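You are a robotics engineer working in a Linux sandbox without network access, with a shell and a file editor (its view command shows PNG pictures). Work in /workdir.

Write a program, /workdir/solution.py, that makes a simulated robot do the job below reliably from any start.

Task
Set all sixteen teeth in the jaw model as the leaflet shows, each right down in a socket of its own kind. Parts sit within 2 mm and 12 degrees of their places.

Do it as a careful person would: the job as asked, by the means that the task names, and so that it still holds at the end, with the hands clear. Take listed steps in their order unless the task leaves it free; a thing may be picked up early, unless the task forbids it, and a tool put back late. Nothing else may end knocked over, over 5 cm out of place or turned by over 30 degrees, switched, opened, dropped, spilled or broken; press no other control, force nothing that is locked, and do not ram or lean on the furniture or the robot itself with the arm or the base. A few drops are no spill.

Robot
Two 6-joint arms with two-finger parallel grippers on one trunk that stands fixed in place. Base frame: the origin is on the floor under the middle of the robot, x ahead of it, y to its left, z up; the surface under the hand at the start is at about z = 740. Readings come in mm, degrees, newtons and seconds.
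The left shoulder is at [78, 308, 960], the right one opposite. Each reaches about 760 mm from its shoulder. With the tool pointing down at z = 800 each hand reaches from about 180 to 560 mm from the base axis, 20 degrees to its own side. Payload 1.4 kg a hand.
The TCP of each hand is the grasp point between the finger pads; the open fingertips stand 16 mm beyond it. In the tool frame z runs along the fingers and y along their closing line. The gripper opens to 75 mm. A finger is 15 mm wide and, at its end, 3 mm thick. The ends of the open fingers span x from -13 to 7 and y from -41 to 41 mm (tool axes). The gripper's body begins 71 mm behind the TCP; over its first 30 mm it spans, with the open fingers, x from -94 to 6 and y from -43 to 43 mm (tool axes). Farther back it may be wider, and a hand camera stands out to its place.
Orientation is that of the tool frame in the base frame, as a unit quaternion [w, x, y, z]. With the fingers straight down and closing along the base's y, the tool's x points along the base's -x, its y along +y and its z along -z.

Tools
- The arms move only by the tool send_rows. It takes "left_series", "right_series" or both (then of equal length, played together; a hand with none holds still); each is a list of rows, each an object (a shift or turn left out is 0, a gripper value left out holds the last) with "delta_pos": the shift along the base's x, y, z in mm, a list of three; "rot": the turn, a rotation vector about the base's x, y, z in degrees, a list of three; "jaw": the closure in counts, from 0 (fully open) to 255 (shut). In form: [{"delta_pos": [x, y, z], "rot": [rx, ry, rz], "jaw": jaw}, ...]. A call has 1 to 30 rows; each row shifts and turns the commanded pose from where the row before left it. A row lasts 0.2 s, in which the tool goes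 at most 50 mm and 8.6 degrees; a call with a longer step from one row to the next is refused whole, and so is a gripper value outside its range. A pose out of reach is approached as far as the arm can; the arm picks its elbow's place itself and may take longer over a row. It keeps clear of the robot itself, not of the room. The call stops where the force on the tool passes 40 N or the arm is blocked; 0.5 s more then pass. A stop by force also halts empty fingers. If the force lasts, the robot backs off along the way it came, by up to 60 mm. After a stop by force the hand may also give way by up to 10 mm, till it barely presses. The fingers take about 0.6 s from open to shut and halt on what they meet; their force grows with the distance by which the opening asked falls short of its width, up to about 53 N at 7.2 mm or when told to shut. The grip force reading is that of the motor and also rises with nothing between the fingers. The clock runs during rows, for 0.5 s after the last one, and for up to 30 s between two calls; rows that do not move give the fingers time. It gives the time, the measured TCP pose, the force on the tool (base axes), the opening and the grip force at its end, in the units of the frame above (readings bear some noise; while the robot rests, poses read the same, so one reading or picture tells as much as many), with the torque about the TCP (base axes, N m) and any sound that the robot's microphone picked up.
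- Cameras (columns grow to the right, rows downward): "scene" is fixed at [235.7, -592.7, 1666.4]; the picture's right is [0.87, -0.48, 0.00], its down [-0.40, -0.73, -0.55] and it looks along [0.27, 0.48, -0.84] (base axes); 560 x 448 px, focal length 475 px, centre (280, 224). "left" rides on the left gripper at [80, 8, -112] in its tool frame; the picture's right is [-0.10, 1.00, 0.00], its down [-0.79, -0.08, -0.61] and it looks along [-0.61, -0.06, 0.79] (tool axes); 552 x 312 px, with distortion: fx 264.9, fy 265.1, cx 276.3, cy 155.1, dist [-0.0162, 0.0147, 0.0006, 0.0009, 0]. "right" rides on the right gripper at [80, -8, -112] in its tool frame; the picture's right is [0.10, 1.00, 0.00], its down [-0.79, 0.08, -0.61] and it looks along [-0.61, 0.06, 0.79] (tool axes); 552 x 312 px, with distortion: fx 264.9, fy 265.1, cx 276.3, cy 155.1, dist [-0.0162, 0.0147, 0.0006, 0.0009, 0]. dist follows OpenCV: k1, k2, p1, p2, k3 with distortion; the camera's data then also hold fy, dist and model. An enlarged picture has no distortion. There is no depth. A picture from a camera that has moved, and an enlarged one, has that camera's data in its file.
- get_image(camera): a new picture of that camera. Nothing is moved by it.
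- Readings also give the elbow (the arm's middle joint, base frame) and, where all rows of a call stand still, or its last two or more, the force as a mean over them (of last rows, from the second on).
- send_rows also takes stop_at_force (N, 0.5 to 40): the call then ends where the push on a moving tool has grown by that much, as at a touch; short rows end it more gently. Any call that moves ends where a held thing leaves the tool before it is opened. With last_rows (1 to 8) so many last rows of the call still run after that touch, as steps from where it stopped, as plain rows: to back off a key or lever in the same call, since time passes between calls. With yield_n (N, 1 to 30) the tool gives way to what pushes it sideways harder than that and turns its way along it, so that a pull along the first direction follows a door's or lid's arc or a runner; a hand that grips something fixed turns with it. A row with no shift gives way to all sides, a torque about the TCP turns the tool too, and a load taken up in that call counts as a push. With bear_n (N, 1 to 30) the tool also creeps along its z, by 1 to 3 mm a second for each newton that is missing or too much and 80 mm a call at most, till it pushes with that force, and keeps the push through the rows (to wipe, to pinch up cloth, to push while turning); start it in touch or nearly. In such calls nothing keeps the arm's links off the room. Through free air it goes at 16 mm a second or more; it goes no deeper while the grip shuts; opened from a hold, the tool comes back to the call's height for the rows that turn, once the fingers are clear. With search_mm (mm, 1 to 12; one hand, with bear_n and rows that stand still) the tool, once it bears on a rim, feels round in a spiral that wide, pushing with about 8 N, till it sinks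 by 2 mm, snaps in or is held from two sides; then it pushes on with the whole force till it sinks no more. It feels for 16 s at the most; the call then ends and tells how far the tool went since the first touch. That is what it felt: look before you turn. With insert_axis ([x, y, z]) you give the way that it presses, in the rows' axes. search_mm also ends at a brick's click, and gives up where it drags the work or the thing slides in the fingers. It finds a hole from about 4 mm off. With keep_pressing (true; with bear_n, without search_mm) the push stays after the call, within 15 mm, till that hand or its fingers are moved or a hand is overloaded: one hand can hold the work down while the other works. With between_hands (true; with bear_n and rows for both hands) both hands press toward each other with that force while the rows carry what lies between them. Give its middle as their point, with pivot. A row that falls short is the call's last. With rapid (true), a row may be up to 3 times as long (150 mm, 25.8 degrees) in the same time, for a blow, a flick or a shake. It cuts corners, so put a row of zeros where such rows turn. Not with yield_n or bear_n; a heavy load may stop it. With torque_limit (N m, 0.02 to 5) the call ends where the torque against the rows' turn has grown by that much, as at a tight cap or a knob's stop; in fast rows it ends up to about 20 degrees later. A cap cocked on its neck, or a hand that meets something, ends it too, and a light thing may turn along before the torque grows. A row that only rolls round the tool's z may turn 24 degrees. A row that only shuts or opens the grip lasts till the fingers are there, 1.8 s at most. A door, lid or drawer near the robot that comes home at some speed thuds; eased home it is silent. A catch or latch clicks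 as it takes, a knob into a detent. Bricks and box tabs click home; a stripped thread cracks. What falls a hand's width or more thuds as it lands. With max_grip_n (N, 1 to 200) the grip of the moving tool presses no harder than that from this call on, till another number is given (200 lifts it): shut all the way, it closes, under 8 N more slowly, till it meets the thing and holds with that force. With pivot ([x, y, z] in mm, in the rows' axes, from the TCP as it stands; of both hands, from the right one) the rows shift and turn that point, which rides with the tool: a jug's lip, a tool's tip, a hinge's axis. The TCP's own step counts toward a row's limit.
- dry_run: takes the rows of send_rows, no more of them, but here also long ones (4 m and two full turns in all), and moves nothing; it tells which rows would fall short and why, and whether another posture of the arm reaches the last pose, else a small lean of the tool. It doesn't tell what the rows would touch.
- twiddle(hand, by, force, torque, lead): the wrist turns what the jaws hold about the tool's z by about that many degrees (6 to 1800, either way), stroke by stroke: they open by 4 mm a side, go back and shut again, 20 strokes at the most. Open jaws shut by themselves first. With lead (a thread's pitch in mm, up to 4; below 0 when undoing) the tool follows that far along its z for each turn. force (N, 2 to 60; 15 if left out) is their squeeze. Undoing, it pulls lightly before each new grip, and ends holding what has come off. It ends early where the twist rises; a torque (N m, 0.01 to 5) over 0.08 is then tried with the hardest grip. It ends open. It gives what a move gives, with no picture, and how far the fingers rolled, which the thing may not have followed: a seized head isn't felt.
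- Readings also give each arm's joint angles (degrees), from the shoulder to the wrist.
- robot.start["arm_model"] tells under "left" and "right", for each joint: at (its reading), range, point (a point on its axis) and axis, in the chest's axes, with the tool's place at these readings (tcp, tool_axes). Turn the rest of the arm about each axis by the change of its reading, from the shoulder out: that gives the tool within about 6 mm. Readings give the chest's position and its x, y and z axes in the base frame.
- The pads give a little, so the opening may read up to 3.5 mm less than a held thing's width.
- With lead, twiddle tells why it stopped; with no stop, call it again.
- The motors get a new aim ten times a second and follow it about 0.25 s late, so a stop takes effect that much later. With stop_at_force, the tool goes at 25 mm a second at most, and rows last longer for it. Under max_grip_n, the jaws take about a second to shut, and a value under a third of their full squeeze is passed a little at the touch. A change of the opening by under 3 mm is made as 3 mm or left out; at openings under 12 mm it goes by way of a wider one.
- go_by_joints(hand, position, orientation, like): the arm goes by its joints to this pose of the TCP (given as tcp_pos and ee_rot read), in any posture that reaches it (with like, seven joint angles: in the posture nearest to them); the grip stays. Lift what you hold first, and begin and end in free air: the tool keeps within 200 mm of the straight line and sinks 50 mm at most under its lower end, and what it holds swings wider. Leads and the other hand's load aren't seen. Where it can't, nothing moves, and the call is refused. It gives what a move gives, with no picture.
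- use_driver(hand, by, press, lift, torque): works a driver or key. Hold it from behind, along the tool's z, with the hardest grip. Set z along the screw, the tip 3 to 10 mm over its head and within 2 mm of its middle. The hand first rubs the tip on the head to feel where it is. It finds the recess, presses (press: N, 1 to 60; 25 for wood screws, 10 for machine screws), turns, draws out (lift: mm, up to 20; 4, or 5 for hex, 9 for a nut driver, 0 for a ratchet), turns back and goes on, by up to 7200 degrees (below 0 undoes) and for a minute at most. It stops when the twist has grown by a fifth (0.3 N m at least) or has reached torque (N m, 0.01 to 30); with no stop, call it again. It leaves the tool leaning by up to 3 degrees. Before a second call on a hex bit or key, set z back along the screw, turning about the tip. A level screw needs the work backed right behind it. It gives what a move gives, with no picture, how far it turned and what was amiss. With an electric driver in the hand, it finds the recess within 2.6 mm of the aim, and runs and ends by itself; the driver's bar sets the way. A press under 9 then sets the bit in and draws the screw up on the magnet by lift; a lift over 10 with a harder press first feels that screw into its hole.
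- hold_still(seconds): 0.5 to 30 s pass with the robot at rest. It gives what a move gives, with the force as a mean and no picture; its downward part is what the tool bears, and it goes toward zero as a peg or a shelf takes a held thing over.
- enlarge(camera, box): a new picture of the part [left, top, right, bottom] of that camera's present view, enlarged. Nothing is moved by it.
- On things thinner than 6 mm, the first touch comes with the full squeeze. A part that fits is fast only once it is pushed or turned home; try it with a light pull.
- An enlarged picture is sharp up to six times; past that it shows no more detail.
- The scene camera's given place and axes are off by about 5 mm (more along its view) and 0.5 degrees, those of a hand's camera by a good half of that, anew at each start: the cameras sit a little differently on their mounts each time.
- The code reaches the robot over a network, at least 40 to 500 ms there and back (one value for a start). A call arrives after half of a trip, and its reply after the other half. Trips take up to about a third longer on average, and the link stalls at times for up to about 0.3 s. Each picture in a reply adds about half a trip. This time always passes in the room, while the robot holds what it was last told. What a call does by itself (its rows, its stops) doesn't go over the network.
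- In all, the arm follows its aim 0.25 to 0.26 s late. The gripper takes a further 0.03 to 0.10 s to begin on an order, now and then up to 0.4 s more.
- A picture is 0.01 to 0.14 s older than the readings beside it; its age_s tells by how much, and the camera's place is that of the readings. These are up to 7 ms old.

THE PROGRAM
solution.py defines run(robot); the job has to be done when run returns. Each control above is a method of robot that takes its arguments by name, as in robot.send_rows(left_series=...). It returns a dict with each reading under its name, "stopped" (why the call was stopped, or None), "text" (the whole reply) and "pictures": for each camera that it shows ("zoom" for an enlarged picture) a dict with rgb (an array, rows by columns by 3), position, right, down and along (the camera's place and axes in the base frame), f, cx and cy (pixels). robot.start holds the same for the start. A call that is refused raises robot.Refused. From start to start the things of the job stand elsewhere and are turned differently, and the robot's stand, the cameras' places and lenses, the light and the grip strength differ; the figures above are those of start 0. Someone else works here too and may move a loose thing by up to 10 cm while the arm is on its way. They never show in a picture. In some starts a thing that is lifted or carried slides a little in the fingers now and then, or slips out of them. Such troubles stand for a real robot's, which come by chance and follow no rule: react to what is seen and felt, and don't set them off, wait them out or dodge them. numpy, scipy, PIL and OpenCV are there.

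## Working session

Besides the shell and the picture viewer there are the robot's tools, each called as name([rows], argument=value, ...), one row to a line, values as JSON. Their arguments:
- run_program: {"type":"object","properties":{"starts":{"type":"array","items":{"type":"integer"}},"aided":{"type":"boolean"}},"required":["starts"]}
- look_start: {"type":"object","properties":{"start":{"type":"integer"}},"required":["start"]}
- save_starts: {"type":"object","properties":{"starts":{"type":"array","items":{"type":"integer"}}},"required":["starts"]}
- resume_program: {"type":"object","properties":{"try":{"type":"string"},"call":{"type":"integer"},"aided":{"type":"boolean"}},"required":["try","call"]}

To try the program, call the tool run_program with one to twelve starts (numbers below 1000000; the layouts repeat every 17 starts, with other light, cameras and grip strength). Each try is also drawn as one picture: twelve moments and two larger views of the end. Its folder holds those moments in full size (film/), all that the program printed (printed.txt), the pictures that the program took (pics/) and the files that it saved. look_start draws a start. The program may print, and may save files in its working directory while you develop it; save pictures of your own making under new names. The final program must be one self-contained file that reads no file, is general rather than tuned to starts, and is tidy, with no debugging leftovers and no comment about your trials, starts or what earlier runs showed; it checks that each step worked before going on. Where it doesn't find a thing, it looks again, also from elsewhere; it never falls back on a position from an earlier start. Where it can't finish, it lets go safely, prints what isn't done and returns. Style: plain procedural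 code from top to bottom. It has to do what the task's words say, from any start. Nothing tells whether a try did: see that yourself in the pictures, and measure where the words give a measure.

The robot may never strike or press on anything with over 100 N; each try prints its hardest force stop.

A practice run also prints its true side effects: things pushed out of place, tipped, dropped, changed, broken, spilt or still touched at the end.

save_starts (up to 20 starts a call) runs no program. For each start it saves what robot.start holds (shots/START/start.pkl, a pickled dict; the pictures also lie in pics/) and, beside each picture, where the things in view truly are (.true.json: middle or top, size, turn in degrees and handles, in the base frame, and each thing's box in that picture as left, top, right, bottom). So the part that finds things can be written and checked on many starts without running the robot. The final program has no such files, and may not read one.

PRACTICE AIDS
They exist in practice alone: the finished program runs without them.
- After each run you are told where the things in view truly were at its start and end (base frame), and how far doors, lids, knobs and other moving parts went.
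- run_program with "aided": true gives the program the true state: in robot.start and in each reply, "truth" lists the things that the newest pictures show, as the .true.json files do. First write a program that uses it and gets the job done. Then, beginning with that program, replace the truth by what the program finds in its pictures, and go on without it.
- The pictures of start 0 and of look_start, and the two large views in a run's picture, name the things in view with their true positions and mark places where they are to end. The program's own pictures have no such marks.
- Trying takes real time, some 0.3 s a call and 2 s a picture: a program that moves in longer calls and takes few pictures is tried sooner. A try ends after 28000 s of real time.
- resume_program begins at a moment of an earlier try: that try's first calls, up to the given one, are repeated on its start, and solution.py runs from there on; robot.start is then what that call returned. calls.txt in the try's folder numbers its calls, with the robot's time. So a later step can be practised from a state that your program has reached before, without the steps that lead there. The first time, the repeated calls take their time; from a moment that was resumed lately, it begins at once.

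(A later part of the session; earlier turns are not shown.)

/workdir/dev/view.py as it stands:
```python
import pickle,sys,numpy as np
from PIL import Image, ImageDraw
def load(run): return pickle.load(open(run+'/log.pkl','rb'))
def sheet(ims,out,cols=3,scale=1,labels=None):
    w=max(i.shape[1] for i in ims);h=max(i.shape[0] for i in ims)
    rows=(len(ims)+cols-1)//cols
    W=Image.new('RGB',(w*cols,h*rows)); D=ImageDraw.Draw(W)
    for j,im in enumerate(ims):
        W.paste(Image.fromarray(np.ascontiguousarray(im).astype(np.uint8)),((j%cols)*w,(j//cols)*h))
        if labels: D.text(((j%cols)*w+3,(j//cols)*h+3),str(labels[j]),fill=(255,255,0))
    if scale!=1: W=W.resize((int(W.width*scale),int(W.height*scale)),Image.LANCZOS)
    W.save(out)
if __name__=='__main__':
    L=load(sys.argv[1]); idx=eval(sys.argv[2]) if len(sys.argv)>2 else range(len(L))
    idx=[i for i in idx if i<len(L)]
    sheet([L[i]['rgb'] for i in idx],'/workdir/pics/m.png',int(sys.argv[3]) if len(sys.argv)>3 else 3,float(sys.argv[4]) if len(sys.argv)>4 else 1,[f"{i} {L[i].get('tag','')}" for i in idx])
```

```bash
cd /workdir; cat runs/009_start1/trace.txt | cut -c1-260; cat > dev/ov.py <<'E'
import sys,cv2,numpy as np; sys.path.insert(0,'/workdir/dev')
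from view import *
import glob
run=glob.glob('/workdir/runs/'+sys.argv[1]+'*')[0]; L=load(run); idx=[i%len(L) for i in eval(sys.argv[2]) if i<len(L)]; ims=[]
k=float(sys.argv[4]) if len(sys.argv)>4 else 1
for i in idx:
    im=cv2.resize(L[i]['rgb'],None,fx=k,fy=k,interpolation=cv2.INTER_CUBIC if k>1 else cv2.INTER_AREA)
    for f in L[i]['fits']:
        for look,uv in f:
            for u in uv[::2]: cv2.circle(im,(int(u[0]*k),int(u[1]*k)),0 if k<1.3 else 1,(0,255,0) if look!='root' else (0,0,255),-1)
    ims.append(im[:int(360*k)] if L[i]['cam']!='scene' else cv2.resize(im,None,fx=.7,fy=.7))
sheet(ims,'/workdir/pics/m.png',int(sys.argv[3]) if len(sys.argv)>3 else 3,1,[f"{i} {L[i]['cam']} {L[i]['tag']}" for i in idx])
E
python3 dev/ov.py 009 "range(15)" 4 .85
```

```text
   pic 2 measure_camera share 0.91/70 att  tool moved [ 2.45 -2.4  -2.05]
   pic 1 survey share 0.96/389 att 0 jaw moved [-9.3  -0.5  -3.18]
   pic 3 survey share 0.99/448 att 0 jaw moved [ 1.03 -0.52  2.37]
   pic 5 measure_camera share 0.93/70 att  tool moved [-0.01 -0.02  0.09]
   pic 4 survey share 0.72/253 att 39 tray 1 moved [ 1.27 -4.51 -4.02]
   pic 4 survey share 0.72/552 att  tray 1 moved [ 0.08 -0.17  0.59]
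   pic 7 measure_camera share 1.00/68 att  tool moved [0.12 1.47 0.87]
   pic 6 survey share 0.97/388 att 0 jaw moved [-8.09 -2.4  -0.06]
   pic 8 survey share 0.97/451 att 0 jaw moved [-0.85 -0.26  2.47]
   pic 10 measure_camera share 1.00/68 att  tool moved [ 0.    0.   -0.01]
   pic 9 survey share 0.86/295 att 0 tray 2 moved [ 5.97 -6.1  -4.12]
   pic 9 survey share 0.78/592 att  tray 2 moved [-0.19  0.02  0.06]
PICK call 12 t 40.3 right tray 2#28:wis -> jaw#15:wis [ 0 42  0] cost 1.0 seat [ 503.87 -237.74  775.24] -> [ 651.84 -113.74  795.42]
   pic 11 track share 0.80/174 att  tray 2 moved [-1.01  2.88  0.42]
      steer [  2.19   0.55 -19.52] -> [-0.84 -0.27 -1.01] rot [ 0.18  0.07 -0.17] F [4.9, -0.8, 0.3] gap 36.8 t 48.2
   pic 12 track share 0.83/182 att  tray 2 moved [0.13 0.56 0.16]
      steer [-0.28 -0.48 -2.77] -> [0.2  1.04 0.33] rot [0.03 0.09 0.24] F [0.6, -0.1, -0.2] gap 36.8 t 49.2
      steer [0.2  1.04 0.33] -> [0.3  0.94 0.33] rot [0.03 0.09 0.24] F [0.0, 0.6, 0.7] gap 36.8 t 50.0
      steer [0.3  0.94 0.33] -> [ 0.4  -1.46  1.15] rot [-0.14 -0.35 -0.01] F [-6.7, 0.6, -0.5] gap 36.8 t 50.8
      steer [ 0.4  -1.46  1.15] -> [-0.79  0.73 -0.37] rot [-0.15 -0.04  0.1 ] F [6.0, 0.8, -0.6] gap 36.8 t 51.5
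      steer [ -0.79   0.73 -24.37] -> [-0.12  0.54 -1.95] rot [-0.16  0.16  0.01] F [-4.5, 1.5, 1.4] gap 36.8 t 52.7
      steer [-0.12  0.54 -1.95] -> [ 0.27 -0.45  0.76] rot [-0.05 -0.03 -0.15] F [-1.6, 0.7, 1.1] gap 36.8 t 53.5
      steer [ 0.27 -0.45  0.76] -> [ 0.07 -0.55  0.46] rot [-0.05 -0.03 -0.15] F [-1.6, -0.6, 0.6] gap 36.8 t 54.3
      steer [ 0.  0. 42.] -> [ 1.61 -0.28  5.48] rot [-0.09 -0.41 -0.07] F [0.1, 0.0, -0.5] gap 26.0 t 57.7
   pic 13 see_held share 0.70/98 att  held moved [ 0.5   0.14 -0.59] x [ 0.48  0.07 -0.64 -0.48 -1.39  1.62]
  PLACE cost [0.49] at [0. 0. 4.] rot [  0.  -0. 180.] gap 26.0
      steer [  0.39   1.35 -20.09] -> [ 0.08  0.21 -0.79] rot [-0.05 -0.16 -0.14] F [-5.4, -2.1, -0.1] gap 26.0 t 66.2
   pic 14 track share 1.00/72 att  jaw moved [-0.96 -3.27  2.06]
      steer [-1.11 -2.72 -8.73] -> [ 0.68 -0.74  1.95] rot [ 0.14 -0.23  0.08] F [1.5, 0.9, -0.3] gap 26.0 t 67.1
      steer [ 0.68 -0.74  1.95] -> [-0.22 -0.05  1.35] rot [ 0.02 -0.06  0.15] F [0.9, 0.7, 0.4] gap 26.0 t 67.9
      steer [-0.22 -0.05  1.35] -> [-0.02 -0.14  3.05] rot [ 0.02 -0.06  0.15] F [4.2, 0.5, 0.5] gap 26.0 t 68.7
      steer [-0.02 -0.14  3.05] -> [0.47 0.66 2.45] rot [-0.03 -0.21 -0.11] F [4.2, 1.6, -0.5] gap 26.0 t 69.5
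   pic 15 track share 1.00/87 att  jaw moved [-1.61 -1.42  2.23]
   pic 15 see_held share 0.64/98 att  held moved [0.52 0.04 0.03] x [ 1.    0.17 -0.61 -0.7  -1.19  0.37]
      steer [-0.69 -0.68  4.68] -> [-0.2  -0.63 -2.02] rot [0.1  0.22 0.2 ] F [3.4, 1.9, 0.8] gap 26.0 t 70.5
      steer [-0.2  -0.63 -2.02] -> [ 0.11 -0.2   0.68] rot [ 0.16  0.16 -0.28] F [1.9, 1.4, 0.5] gap 26.0 t 71.2
   pic 16 track share 1.00/78 att  jaw moved [-0.7  -0.2   0.06]
   pic 16 see_held share 0.64/98 att  held moved [0.38 0.02 0.06] x [ 1.34  0.21 -0.54 -0.75 -0.86 -0.12]
      steer [ -0.05  -0.43 -13.32] -> [-0.83 -0.59 -8.62] rot [-0.32  0.66  0.14] F [-4.8, -1.3, 0.7] gap 26.0 t 72.6
      steer [ -0.83  -0.59 -24.62] -> [0.91 0.34 0.66] rot [ 0.06 -0.28  0.09] F [5.2, 3.6, 0.0] gap 26.0 t 73.8
      steer [ 0.  0. 42.] -> [0.98 1.28 7.61] rot [ 0.23 -0.62  0.14] F [-6.0, -1.9, -1.0] gap 32.8 t 76.8
   pic 17 track share 0.81/100 att  jaw moved [-0.16 -0.54  0.36]
PICK call 37 t 76.8 left tray 1#19:wis -> jaw#7:wis [ 0 45  0] cost 1.2 seat [400.14 241.63 775.39] -> [662.02  78.93 795.6 ]
   pic 18 track share 0.59/539 att  tray 1 moved [1.15 2.9  0.44]
      steer [  1.81  -3.15 -19.43] -> [-0.37 -0.73 -0.49] rot [0.23 0.14 0.03] F [-2.0, 0.3, 1.2] gap 36.8 t 91.8
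   pic 19 track share 0.63/542 att  tray 1 moved [-0.33  0.05 -0.03]
      steer [-0.23 -0.52 -2.64] -> [-0.44 -0.01  0.4 ] rot [-0.09  0.09  0.03] F [1.2, -0.9, 0.3] gap 36.8 t 92.8
      steer [ -0.44  -0.01 -23.6 ] -> [ 0.    0.91 -0.23] rot [0.04 0.29 0.13] F [-0.9, 1.3, 0.5] gap 36.8 t 94.0
      steer [ 0.    0.91 -0.23] -> [ 0.17 -0.39  0.27] rot [-0.18 -0.26  0.06] F [-0.1, 0.0, 0.9] gap 36.8 t 94.8
      steer [ 0.  0. 42.] -> [ 2.26 -1.16  3.35] rot [-0.1  -0.35  0.03] F [-0.2, 0.8, -1.6] gap 25.6 t 97.9
   pic 20 see_held share 0.74/99 att  held moved [ 0.74 -0.1   0.21] x [ 0.7  -0.12  0.22 -0.7   0.89  0.67]
  PLACE cost [0.61] at [0. 0. 4.] rot [  0.  -0. 180.] gap 25.6
      steer [  1.28   0.6  -18.12] -> [ 1.99 -1.09  5.17] rot [-0.27 -0.52  0.19] F [-2.4, 1.0, -0.3] gap 25.6 t 107.2
      steer [ 1.99 -1.09  5.17] -> [-2.64  0.69 -2.76] rot [0.18 0.35 0.15] F [-8.9, 3.6, -1.0] gap 25.6 t 108.0
      steer [-2.64  0.69 -2.76] -> [0.49 0.35 1.92] rot [-0.05 -0.14 -0.08] F [-6.3, 3.9, 0.2] gap 25.6 t 108.8
      steer [0.49 0.35 1.92] -> [ 0.02 -0.27  1.51] rot [-0.   -0.03  0.07] F [2.1, -0.5, -0.6] gap 25.6 t 109.6
Traceback (most recent call last):
  File "solution.py", line 934, in run
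    try: (experiment if 'experiment' in globals() else _run)(robot)
         ~~~~~~~~~~~~~~~~~~~~~~~~~~~~~~~~~~~~~~~~~~~~~~~~~~~^^^^^^^
  File "solution.py", line 879, in run
    place(move.hand, move.target)
    ~~~~~^^^^^^^^^^^^^^^^^^^^^^^^
  File "solution.py", line 858, in place
    track(hand, hole.body, WIDE)
    ~~~~~^^^^^^^^^^^^^^^^^^^^^^^
  File "solution.py", line 816, in track
    raise Trouble('lost sight of the ' + body)
<run_path>.Trouble: lost sight of the jaw

END 109.6 {'scene': [0.0, 0.0, 0.0, 0.0, 0.0, 0.0], 'tooth': [0.7, -0.1, 0.2, -0.7, 0.9, 0.7], 'jaw': [491.6, -6.0, 795.7, -4.3], 'tray 1': [473.3, 296.3, 775.2, -121.4], 'tray 2': [477.7, -326.5, 775.1, -84.6], 'left joints': [0.6, -1.6, 1.7, -1.9, 0.3, -3.2]
SEATS [('inc', [492.4, 4.5, 795.7], 78), ('inc', [499.7, 24.4, 795.7], 60), ('can', [515.8, 41.3, 795.7], 33), ('pre', [538.1, 52.5, 795.7], 22), ('pre', [561.1, 60.5, 795.7], 15), ('mol', [591.2, 67.3, 795.7], 11), ('mol', [628.0, 73.9, 795.7], 9), ('wis', [6
```

View /workdir/pics/m.png

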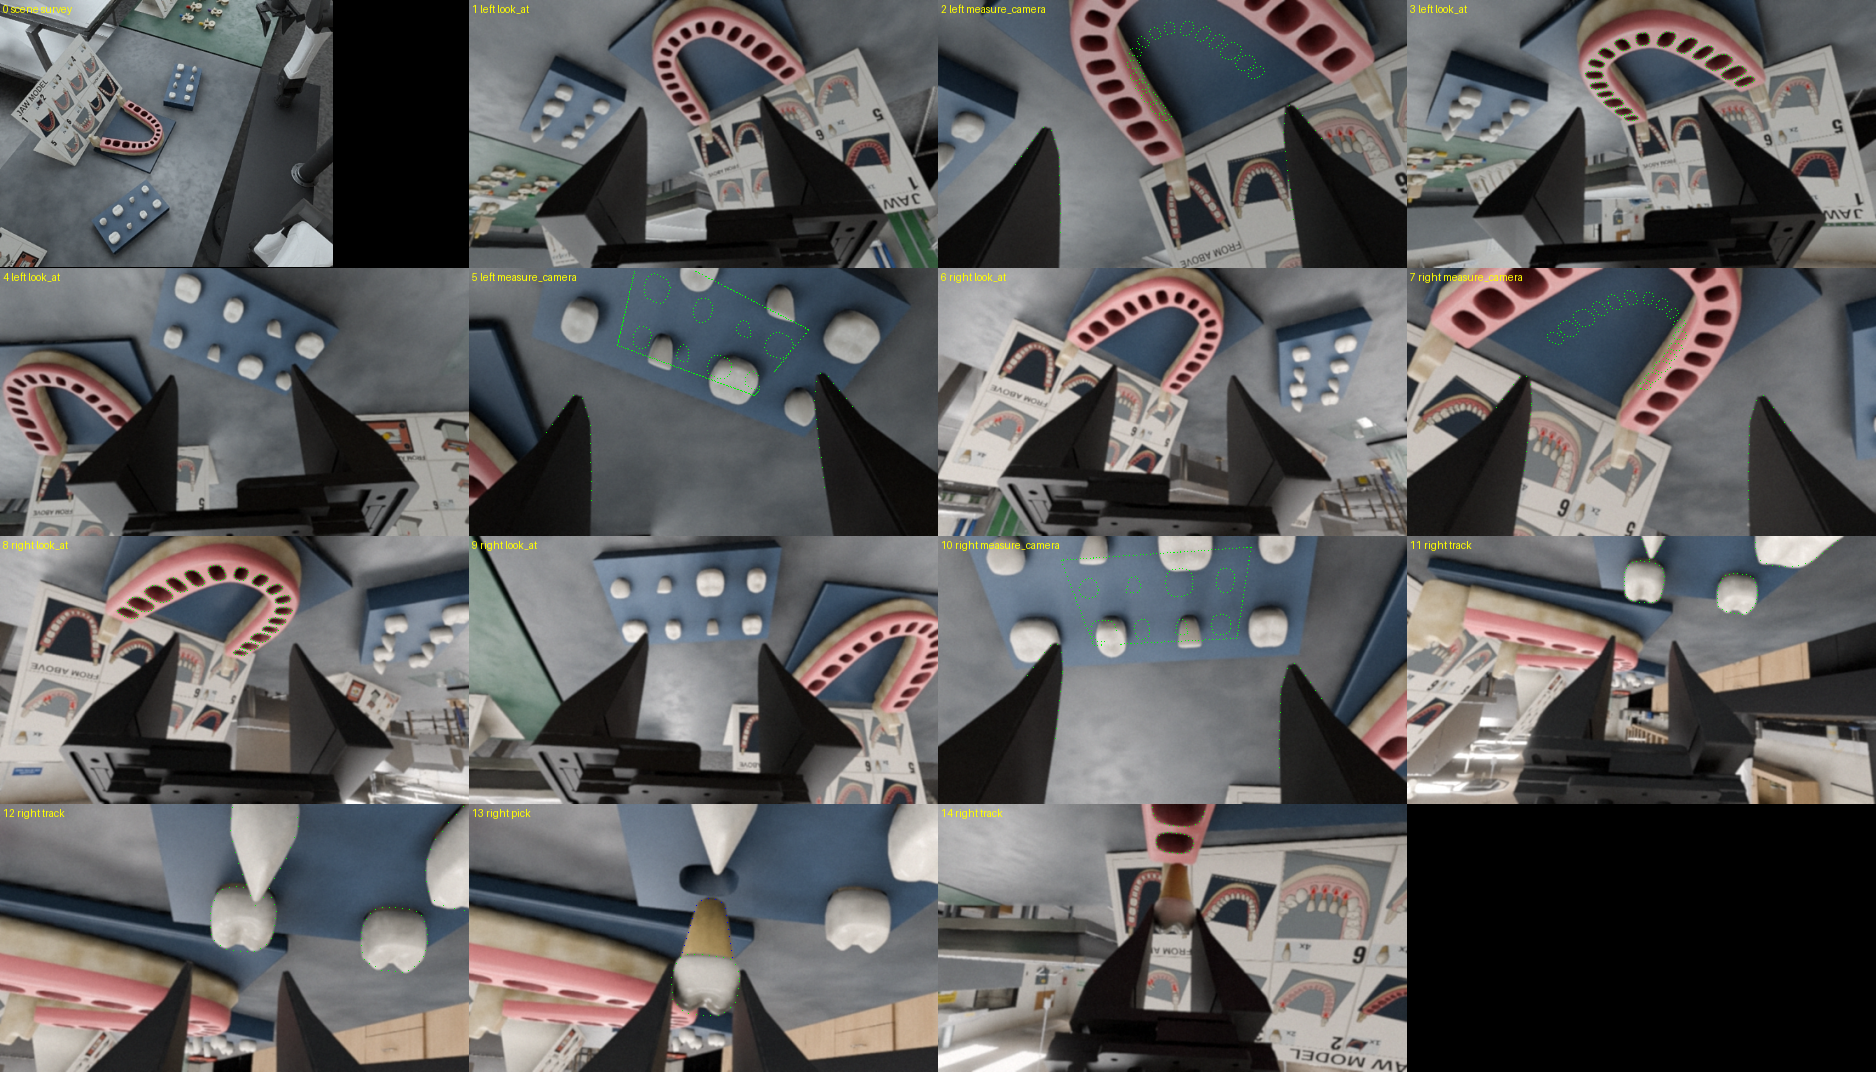

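```bash
cd /workdir && ls && cat build.sh && wc -l src/*.py dev/*.py && cat src/a_model.py
```

```text
__pycache__
build.sh
dev
lay.py
mont.py
pics
runs
shots
solution.py
src
start0
#!/bin/bash
cd /workdir; cat src/a_model.py src/b_see.py src/c_plan.py src/d_move.py src/e_job.py > solution.py
for f in "$@"; do cat dev/$f.py >> solution.py; done
python3 -m py_compile solution.py && wc -l solution.py
  139 src/a_model.py
  299 src/b_see.py
  149 src/c_plan.py
  150 src/d_move.py
  143 src/e_job.py
   49 dev/ba.py
   36 dev/baf.py
   14 dev/e1.py
   28 dev/e2.py
   33 dev/e3.py
   20 dev/env.py
   26 dev/findjaw.py
   29 dev/fitjaw.py
   69 dev/fitjaw2.py
   59 dev/hooks.py
   61 dev/kin1.py
   28 dev/kin2.py
   31 dev/kin3.py
   27 dev/lays.py
   90 dev/lib0.py
   26 dev/lib1.py
   27 dev/lib2.py
   25 dev/off.py
   12 dev/ov.py
  117 dev/plan0.py
   16 dev/plan1.py
   37 dev/reach.py
   16 dev/rect.py
   15 dev/t1.py
    9 dev/t2.py
   19 dev/t3.py
    9 dev/t4.py
   10 dev/t5.py
   13 dev/t6.py
   16 dev/view.py
 1847 total
"""Set sixteen teeth from two trays into the jaw model, in the order of the leaflet."""
import itertools
from types import SimpleNamespace

import cv2
import numpy as np
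from scipy.optimize import linear_sum_assignment
from scipy.spatial.transform import Rotation

# ---------------------------------------------------------------- the things (mm, degrees)

ORDER = ('wisdom tooth', 'molar', 'premolar', 'canine', 'incisor')
WISDOM, MOLAR, PREMOLAR, CANINE, INCISOR = ORDER
TABLE_Z, TRAY_Z, GUM_Z = 740.0, 775.5, 795.0

# A tooth's frame: origin in the middle of its neck, x along the row of teeth, z up.
# A crown is a stack of rounded rectangles: height, half size in x, half size in y.
CROWN = {
    WISDOM: [(0, 10.1, 10.9), (3, 12.6, 12.5), (7.5, 13.5, 13.7), (12, 13.5, 13.4), (16, 12.8, 12.8), (19, 9.6, 9.7), (21, 6, 7.3)],
    MOLAR: [(0, 13, 12.6), (3.5, 16, 14.7), (8, 16.9, 15.7), (13, 17, 15.3), (17, 16.3, 14.9), (20.5, 13, 11.9), (23, 8.6, 7.4)],
    PREMOLAR: [(0, 6.3, 9.9), (4, 9.8, 11.9), (9, 10.7, 12.7), (14.5, 10.8, 12.6), (19.5, 9, 12), (23.5, 3.3, 9), (26, 0.3, 5.6)],
    CANINE: [(0, 6.3, 8.75), (5, 9.1, 10.7), (12, 10.5, 11.1), (18, 10.7, 9.7), (25, 8.1, 6.4), (30, 4.5, 3.4), (33.8, 0.8, 0.7)],
    INCISOR: [(0, 5.05, 7.15), (4, 6.4, 8.6), (10, 7.3, 9), (16, 7.9, 7.3), (22, 8.2, 4.3), (26.5, 8.1, 2.4), (29, 6.8, 0.5)],
}
SQUARENESS = {WISDOM: 3.2, MOLAR: 3.2, PREMOLAR: 2.8, CANINE: 2.5, INCISOR: 2.5}
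ROOT = [(0, 1.0), (-24.5, 0.55), (-27, 0.3)]   # height, share of the neck's size
MOUTH = {WISDOM: (11.9, 12.6), MOLAR: (14.8, 14.3), PREMOLAR: (8.05, 11.7), CANINE: (8.1, 10.5), INCISOR: (6.6, 8.75)}

# One half of the jaw; origin between the front sockets, x to the back: kind, x, y, turn.
SOCKETS = [(INCISOR, 0, 10.59, 82.4), (INCISOR, 5.77, 30.97, 64.0), (CANINE, 20.49, 49.05, 37.8),
           (PREMOLAR, 41.96, 61.89, 26.4), (PREMOLAR, 64.23, 71.58, 19.8), (MOLAR, 93.74, 80.59, 15.7),
           (MOLAR, 129.93, 90.01, 13.2), (WISDOM, 162.9, 97.47, 12.4)]
TRAY_HALF = (116, 66)
TRAY_HOLES = [(x, y) for y in (-33, 33) for x in (-87, -29, 29, 87)]
TRAYS = ('tray 1', 'tray 2')

# ---------------------------------------------------------------- the robot

SIDE = {'left': 1, 'right': -1}
WRIST = np.array([-44, 0, -166.3])   # in the tool's frame
UPPER_ARM, FOREARM, ELBOW_BEND, WRIST_LINK = 264.0, 252.2, 13.77, 74.0
# A finger's sections: tool z, x of its back edge, thickness. Its front edge is at x = 7.
FINGER = np.array([(16, -6, 3), (6, -13, 4), (0, -19, 5), (-15, -33, 10), (-33, -52, 19), (-44, -72, 27), (-52, -90, 33)])
# Corners of a fingertip: tool x, distance outward from the pad, tool z.
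FINGERTIP = np.array([(5.9, 0, 15.1), (-4.6, 0, 15.7), (6.6, 1, 15.6), (6.5, 2.9, 15.8), (-6, 1, 16), (7, 0, -8), (6.8, 6.5, -8), (-24.7, 0, -8.2)])


# ---------------------------------------------------------------- geometry

def turn(vector):
    return cv2.Rodrigues(np.radians(np.asarray(vector, float)))[0]


def turn_of(rotation):
    return np.degrees(cv2.Rodrigues(np.ascontiguousarray(rotation))[0].ravel())


def pose(place=(0, 0, 0), rotation=np.eye(3)):
    result = np.eye(4)
    result[:3, :3], result[:3, 3] = rotation, place
    return result


def nudge(values):
    """The pose of a shift and a turn, six numbers."""
    return pose(values[:3], turn(values[3:]))


def flat(x, y, z, yaw):
    return pose((x, y, z), turn([0, 0, yaw]))


def inverse(frame):
    return pose(-frame[:3, 3] @ frame[:3, :3], frame[:3, :3].T)


def carry(frame, points):
    return np.asarray(points, float) @ frame[:3, :3].T + frame[:3, 3]


def raised(frame, height):
    return pose((0, 0, height)) @ frame


def pointing(yaw, pitch, roll=0):
    """Fingers down, then leant away from the camera by pitch and sideways by roll."""
    return turn([0, 0, yaw]) @ turn([0, -pitch, 0]) @ turn([roll, 0, 0]) @ np.diag([-1.0, 1, -1])


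def rings(sections, power=2.8):
    """Points round a stack of rounded rectangles."""
    angle = np.linspace(0, 2 * np.pi, 24, endpoint=False)
    c, s = np.cos(angle), np.sin(angle)
    radius = (abs(c) ** power + abs(s) ** power) ** (-1 / power)
    return np.concatenate([np.stack([a * radius * c, b * radius * s, z + 0 * c], 1) for z, a, b in sections])


def crown_points(kind):
    return rings(CROWN[kind], SQUARENESS[kind])


def root_points(kind):
    _, a, b = CROWN[kind][0]
    return rings([(z, a * share, b * share) for z, share in ROOT])


# ---------------------------------------------------------------- kinematics

def forward(hand, q):
    """The tool's pose at these joint angles."""
    side = SIDE[hand]
    lean = np.radians([q[1], q[1] + q[2] - ELBOW_BEND, q[1] + q[2] + q[3]])
    links = np.array([UPPER_ARM, FOREARM, WRIST_LINK])
    swing = turn([0, 0, -side * q[0]])
    wrist = np.array([60, side * 300, 960]) + swing @ [20 + links @ np.sin(lean), 0, links @ np.cos(lean)]
    rotation = (swing @ turn([0, np.degrees(lean[2]) - 180, 0]) @ turn([side * (q[4] - 90), 0, 0])
                @ turn([0, 0, side * q[5]]) @ np.diag([-1.0, 1, -1]))
    return pose(wrist - rotation @ WRIST, rotation)


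def joints(hand, frame):
    """Joint angles for one pose or an array of poses, and the reach that is left over."""
    side, rotation = SIDE[hand], frame[..., :3, :3]
    wrist = frame[..., :3, 3] + rotation @ WRIST - [60, side * 300, 960]
    swing = np.arctan2(wrist[..., 1], wrist[..., 0])
    c, s = np.cos(swing)[..., None], np.sin(swing)[..., None]
    out = c * rotation[..., 0, :] + s * rotation[..., 1, :]
    across = c * rotation[..., 1, :] - s * rotation[..., 0, :]
    up = rotation[..., 2, :]
    lean = np.arctan2(out[..., 2], up[..., 2]) % (2 * np.pi)
    r = np.hypot(wrist[..., 0], wrist[..., 1]) - 20 - WRIST_LINK * np.sin(lean)
    z = wrist[..., 2] - WRIST_LINK * np.cos(lean)
    bend = np.arccos(np.clip((r * r + z * z - UPPER_ARM ** 2 - FOREARM ** 2) / (2 * UPPER_ARM * FOREARM), -1, 1))
    upper = np.arctan2(r, z) - np.arctan2(FOREARM * np.sin(bend), UPPER_ARM + FOREARM * np.cos(bend))
    axis = np.sin(lean)[..., None] * up - np.cos(lean)[..., None] * out
    q = np.stack([-side * swing, upper, bend, lean - upper - bend, side * np.arcsin(np.clip(across[..., 2], -1, 1)),
                  -side * np.arctan2(axis[..., 1], -axis[..., 0])], -1)
    return np.degrees(q) + [0, 0, ELBOW_BEND, -ELBOW_BEND, 90, 0], UPPER_ARM + FOREARM - np.hypot(r, z)
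```

```bash
cd /workdir && cat src/b_see.py
```

```text
# ---------------------------------------------------------------- what is believed
# One Kalman filter holds all that is uncertain: each arm's joint errors, base and camera mount,
# the scene camera's place, the places of jaw and trays, and how the held tooth sits in the fingers.

SPREAD = {'scene': [6, 6, 6, 0.5, 0.5, 0.5], 'tooth': [1, 1, 1, 1, 1, 1]}
for _name in ('jaw',) + TRAYS:
    SPREAD[_name] = [15, 15, 0.5, 4]
for _name in SIDE:
    SPREAD[_name + ' joints'] = [1.2, 1.5, 1.5, 3, 2.5, 2.5]
    SPREAD[_name + ' base'] = [10, 8, 6, 0.3, 0.3, 0.3]
    SPREAD[_name + ' camera'] = [4, 4, 5, 0.3, 0.3, 0.3]
_ends = np.cumsum([len(spread) for spread in SPREAD.values()])
SLOT = {name: np.arange(end - len(SPREAD[name]), end) for name, end in zip(SPREAD, _ends)}

W = SimpleNamespace()   # the robot, the belief and the state of the job


def believe(name, values, spread):
    """Forget what was known of this part of the belief and start from these values."""
    slot = SLOT[name]
    W.x[slot] = values
    W.cov[slot, :] = W.cov[:, slot] = 0
    W.cov[slot, slot] = np.square(spread)


def true_tool(hand, q, x):
    return nudge(x[SLOT[hand + ' base']]) @ forward(hand, q + x[SLOT[hand + ' joints']])


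def read_joints(hand, frame):
    """The readings at which the tool truly is at this pose, and the reach left over."""
    q, spare = joints(hand, inverse(nudge(W.x[SLOT[hand + ' base']])) @ frame)
    return q - W.x[SLOT[hand + ' joints']], spare


def thing(name, x=None):
    return flat(*(W.x if x is None else x)[SLOT[name]])


def seat(hole):
    return thing(hole.body) @ hole.frame


def camera_pose(shot, x):
    if shot.camera == 'scene':
        return shot.frame @ nudge(x[SLOT['scene']])
    return true_tool(shot.camera, shot.q, x) @ W.mount[shot.camera] @ nudge(x[SLOT[shot.camera + ' camera']])


def in_camera(shot, body, x):
    """A body's pose in the frame of the camera that took the shot."""
    if body in ('tool', 'held'):
        tool = inverse(W.mount[shot.camera] @ nudge(x[SLOT[shot.camera + ' camera']]))
        return tool if body == 'tool' else tool @ W.tooth @ nudge(x[SLOT['tooth']])
    if body == 'tooth':
        return inverse(camera_pose(shot, x)) @ W.tooth @ nudge(x[SLOT['tooth']])
    return inverse(camera_pose(shot, x)) @ thing(body, x)


# ---------------------------------------------------------------- pictures

def picture_pose(picture):
    u, _, v = np.linalg.svd(np.array([picture['right'], picture['down'], picture['along']]).T)
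    return pose(picture['position'], u @ v)


def grey_gains(rgb):
    """Channel gains that take out a camera's colour cast and exposure."""
    pixels = rgb.reshape(-1, 3).astype(np.float32)
    pixels = pixels[(pixels.min(1) > 70) & (pixels.max(1) < 245) & (pixels.max(1) < 1.3 * pixels.min(1))]
    cast = np.median(pixels / pixels.mean(1, keepdims=True), 0)
    return (1 / cast).astype(np.float32)


def develop(camera, picture, gap):
    """A shot: the camera's data and, for each look, an image that is high on what has that look."""
    rgb = cv2.GaussianBlur(picture['rgb'].astype(np.float32) * W.gains[camera], (0, 0), 0.7)
    r, g, b = rgb.transpose(2, 0, 1)
    low, high = rgb.min(2), rgb.max(2)
    shot = SimpleNamespace(camera=camera, frame=picture_pose(picture), f=picture['f'], gap=gap, rgb=rgb,
                           centre=np.array([picture['cx'], picture['cy']]), size=np.array(r.shape[::-1]))
    shot.looks = {'crown': 2 * low - high + 0.5 * np.minimum(r - b, 0),
                  'root': 2 * (g - b) + 0.3 * g,
                  'socket': np.where(r > 1.12 * g, -g, np.nan),
                  'hole': np.where(b > r, -b, np.nan),
                  'finger': -g,
                  'any': rgb,
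                  'gum': np.clip((r - np.maximum(g, b)) / 25, 0, 1) * np.clip((g - 60) / 40, 0, 1),
                  'tray': np.clip((b - r) / (b + 20) / 0.2, 0, 1) * np.clip((b - 50) / 40, 0, 1)}
    if camera != 'scene':
        shot.q = joints(camera, shot.frame @ inverse(W.mount[camera]))[0]
        travel = np.abs(shot.q - W.last_q.get(camera, shot.q)).max()
        slot = SLOT[camera + ' joints']
        W.cov[slot, slot] += 0.06 ** 2 + 0.2 ** 2 * min(travel / 40, 1)
        W.last_q[camera] = shot.q
    return shot


def pixels(shot, points):
    return points[:, :2] / np.maximum(points[:, 2:], 1) * shot.f + shot.centre


def sample(image, uv):
    uv = uv.astype(np.float32) - 0.5
    return cv2.remap(image, uv[..., 0], uv[..., 1], cv2.INTER_LINEAR, borderValue=(np.nan,) * 3)


# ---------------------------------------------------------------- fitting outlines
# A part is a convex set of points on a body, with a look (or None, if it only hides others).

def part(body, points, look, hole=None):
    return SimpleNamespace(body=body, points=points, look=look, hole=hole)


def hole_part(hole, kind, full):
    if full:
        return part(hole.body, carry(hole.frame, crown_points(kind)), 'crown', hole)
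    return part(hole.body, carry(hole.frame, rings([(0, *MOUTH[kind])])), 'socket' if hole.body == 'jaw' else 'hole', hole)


def rim_part(tray):
    return part(tray, np.array([(x * TRAY_HALF[0], y * TRAY_HALF[1], 0.0) for x in (1, -1) for y in (1, -1)]), 'any')


def body_parts(body, but=None):
    parts = [hole_part(hole, hole.kind, hole.full) for hole in W.holes if hole.body == body and hole is not but]
    return parts if body == 'jaw' else parts + [rim_part(body)]


def tooth_parts(body, kind):
    return [part(body, crown_points(kind), 'crown'), part(body, root_points(kind), 'root')]


def hand_parts(shot, look=None):
    """The fingers and the gripper's body, as a hand's own camera sees them."""
    if shot.camera == 'scene':
        return []
    shank = [(x, y, z) for z, back, thick in [(-6, -24, 7), *FINGER[3:]] for x in (back, 7) for y in (0, thick)]
    parts = [part('tool', np.array(list(itertools.product((-94, 8), (-75, 75), (-55, -85))), float), None)]
    for side in (1, -1):
        for points, its_look in ((shank, None), (FINGERTIP, look)):
            parts.append(part('tool', (np.array(points) + [0, shot.gap / 2, 0]) * [1, side, 1], its_look))
    return parts


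def outlines(shot, parts, x):
    """For each part, points along what can be seen of its outline, with their pixels and outward normals."""
    frames = {body: in_camera(shot, body, x) for body in {p.body for p in parts}}
    seen = [carry(frames[p.body], p.points) for p in parts]
    hidden = np.zeros(shot.size[::-1], np.uint8)
    result = []
    depth = [np.linalg.norm(points.mean(0)) + 1000 * ((p.look == 'any') - (p.body == 'held')) for p, points in zip(parts, seen)]
    for i in np.argsort(depth):
        if seen[i][:, 2].min() < 15:
            continue
        corners = pixels(shot, seen[i])
        hull = cv2.convexHull(corners.astype(np.float32), returnPoints=False).ravel()
        if parts[i].look:
            hull = np.append(hull, hull[0])
            sides = np.diff(corners[hull], axis=0)
            lengths = np.linalg.norm(sides, axis=1) + 1e-9
            along = np.append(0, np.cumsum(lengths))
            scale = shot.f / seen[i][:, 2].mean()
            at = np.arange(0.3, along[-1], max(1.5 * scale, 2))
            points = np.stack([np.interp(at, along, column) for column in parts[i].points[hull].T], 1)
            normal = (sides[:, ::-1] * [1, -1] / lengths[:, None])[np.searchsorted(along, at) - 1]
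            uv = pixels(shot, carry(frames[parts[i].body], points))
            free = ((uv > 3) & (uv < shot.size - 3)).all(1)
            free[free] = hidden[uv[free, 1].astype(int), uv[free, 0].astype(int)] == 0
            if free.any():
                result.append(SimpleNamespace(part=parts[i], points=points[free], uv=uv[free], normal=normal[free],
                                              scale=scale, share=free.mean()))
        border = [np.round(np.clip(corners[hull], -5000, 5000)).astype(np.int32)]
        cv2.fillPoly(hidden, border, 1)
        cv2.polylines(hidden, border, True, 1, 2)
    return result


def find_edges(shot, line, reach):
    """How many pixels outside each outline point the picture shows an edge; nan where it shows none."""
    reach = max(reach * line.scale, 2.0)
    steps, half = np.linspace(-reach, reach, 41), max(1.0, reach / 6)
    inner, outer = (sample(shot.looks[line.part.look], line.uv[:, None] + line.normal[:, None] * (steps + d)[:, None])
                    for d in (-half, half))
    contrast = np.nan_to_num(inner - outer)
    if contrast.ndim == 3:
        contrast = np.abs(contrast).max(2)
    best = (contrast * (1 - 0.4 * (steps / reach) ** 2)).argmax(1)
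    good = (contrast[np.arange(len(best)), best] > 10) & (best > 0) & (best < 40)
    return np.where(good, steps[best], np.nan)


def agreement(shot, lines):
    """The share of the outline points at which the picture shows an edge, and their number."""
    hits = [np.abs(find_edges(shot, line, 2.5)) < max(0.7 * line.scale, 0.7) for line in lines]
    return (np.concatenate(hits).mean(), sum(map(len, hits))) if hits else (0.0, 0)


def fit(shot, parts, start=None, reaches=(5, 3.5, 2.5, 2, 1.5)):
    """The belief that brings the parts' outlines onto the picture's edges (iterated Kalman update)."""
    x = (W.x if start is None else start).copy()
    cov = W.cov
    bodies = {p.body for p in parts if p.look}
    names = [body for body in bodies if body in SLOT] + ['tooth'] * ('held' in bodies)
    names += ['scene'] if shot.camera == 'scene' else [shot.camera + what for what in (' joints', ' base', ' camera')]
    used = np.concatenate([SLOT[name] for name in names])
    for reach in reaches:
        lines = outlines(shot, parts, x)
        information, pull = np.zeros((len(x), len(x))), np.zeros(len(x))
        for body in bodies:
            own = [line for line in lines if line.part.body == body]
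            if not own:
                continue
            offset = np.concatenate([find_edges(shot, line, reach) for line in own])
            good = np.isfinite(offset)
            points, uv, normal = (np.concatenate([getattr(line, key) for line in own])[good] for key in ('points', 'uv', 'normal'))
            noise = np.concatenate([np.full(len(line.uv), np.hypot(0.6, 0.7 * line.scale)) for line in own])[good]
            slope = np.zeros((len(uv), len(x)))
            for k in used:
                moved = x.copy()
                moved[k] += 0.01
                slope[:, k] = ((pixels(shot, carry(in_camera(shot, body, moved), points)) - uv) * normal).sum(1) / 0.01
            weight = 1 / (noise ** 2 + (offset[good] * 3 / reach) ** 2)
            information += slope.T @ (slope * weight[:, None])
            pull += slope.T @ (weight * (offset[good] + slope @ (x - W.x)))
        cov = np.linalg.solve(np.eye(len(x)) + W.cov @ information, W.cov)
        x = W.x + cov @ pull
    lines = outlines(shot, parts, x)
    share, count = agreement(shot, lines)
    return SimpleNamespace(x=x, cov=(cov + cov.T) / 2, lines=lines, share=share, count=count)


def accept(result):
    W.x, W.cov = result.x, result.cov


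# ---------------------------------------------------------------- searching for jaw and trays

def top_view(shot, x, look, middle, half, z, step):
    """The picture as seen from above on the plane at height z; rows run along x, columns along y."""
    grid = np.arange(-half, half + 1, step)
    points = np.stack(np.meshgrid(middle[0] + grid, middle[1] + grid, [z], indexing='ij'), -1).reshape(-1, 3)
    uv = pixels(shot, carry(inverse(camera_pose(shot, x)), points)).reshape(len(grid), len(grid), 2)
    return np.nan_to_num(sample(shot.looks[look], uv))


def template(body, yaw, half, step):
    """High where the gum, or a tray's top, would show from above; low in the holes and round about."""
    image = np.zeros((2 * int(half / step) + 1,) * 2, np.float32)

    def corners(points):
        return [np.round(carry(flat(0, 0, 0, yaw), points)[:, 1::-1] / step + len(image) // 2).astype(np.int32)]

    holes = [hole for hole in W.holes if hole.body == body]
    if body == 'jaw':
        arch = corners(sorted((hole.frame[:3, 3] for hole in holes), key=lambda place: place[1]))
        cv2.polylines(image, arch, False, -0.5, int(64 / step))
        cv2.polylines(image, arch, False, 1, int(42 / step))
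    else:
        for border, value in ((22, -0.7), (0, 1)):
            a, b = np.add(TRAY_HALF, border)
            cv2.fillPoly(image, corners([(a, b, 0), (-a, b, 0), (-a, -b, 0), (a, -b, 0)]), value)
    for hole in holes:
        cv2.fillPoly(image, corners(carry(hole.frame, rings([(0, *MOUTH[hole.kind])]))), -1.5)
    return image


def likeliest(shot, x, body, span, yaws, keep_off=()):
    """The belief x with the body put where the picture most looks like it, within span of its place."""
    step, half = 3, 222 if body == 'jaw' else 165
    span, middle = step * int(span / step), x[SLOT[body]]
    view = top_view(shot, x, 'gum' if body == 'jaw' else 'tray', middle, span + half, middle[2], step)
    scores = np.array([cv2.matchTemplate(view, template(body, yaw, half, step), cv2.TM_CCORR) for yaw in yaws])
    grid = np.arange(-span, span + 1, step)
    xs, ys = np.meshgrid(middle[0] + grid, middle[1] + grid, indexing='ij')
    for place, radius in keep_off:
        scores[:, np.hypot(xs - place[0], ys - place[1]) < radius] = -np.inf
    k, i, j = np.unravel_index(scores.argmax(), scores.shape)
    x = x.copy()
    x[SLOT[body]] = xs[i, j], ys[i, j], middle[2], yaws[k]
    return x


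def lock_on(shot, body, parts, enough=0.85, tries=40):
    """Fit a body that may be centimetres from where it is believed, from many guesses."""
    best = None
    for attempt in range(tries):
        guess = W.random.multivariate_normal(W.x, W.cov, check_valid='ignore') if attempt else W.x
        guess = likeliest(shot, guess, body, 48, guess[SLOT[body]][3] + np.arange(-10, 11, 2.5))
        guess[SLOT[body][:2]] += W.random.normal(0, 3, 2)
        result = fit(shot, parts, guess, (9, 7, 5, 3.5, 2.5, 2, 1.5))
        if best is None or result.share * result.count > best.share * best.count:
            best = result
        if best.share > enough:
            break
    best.attempt = attempt
    return best
```

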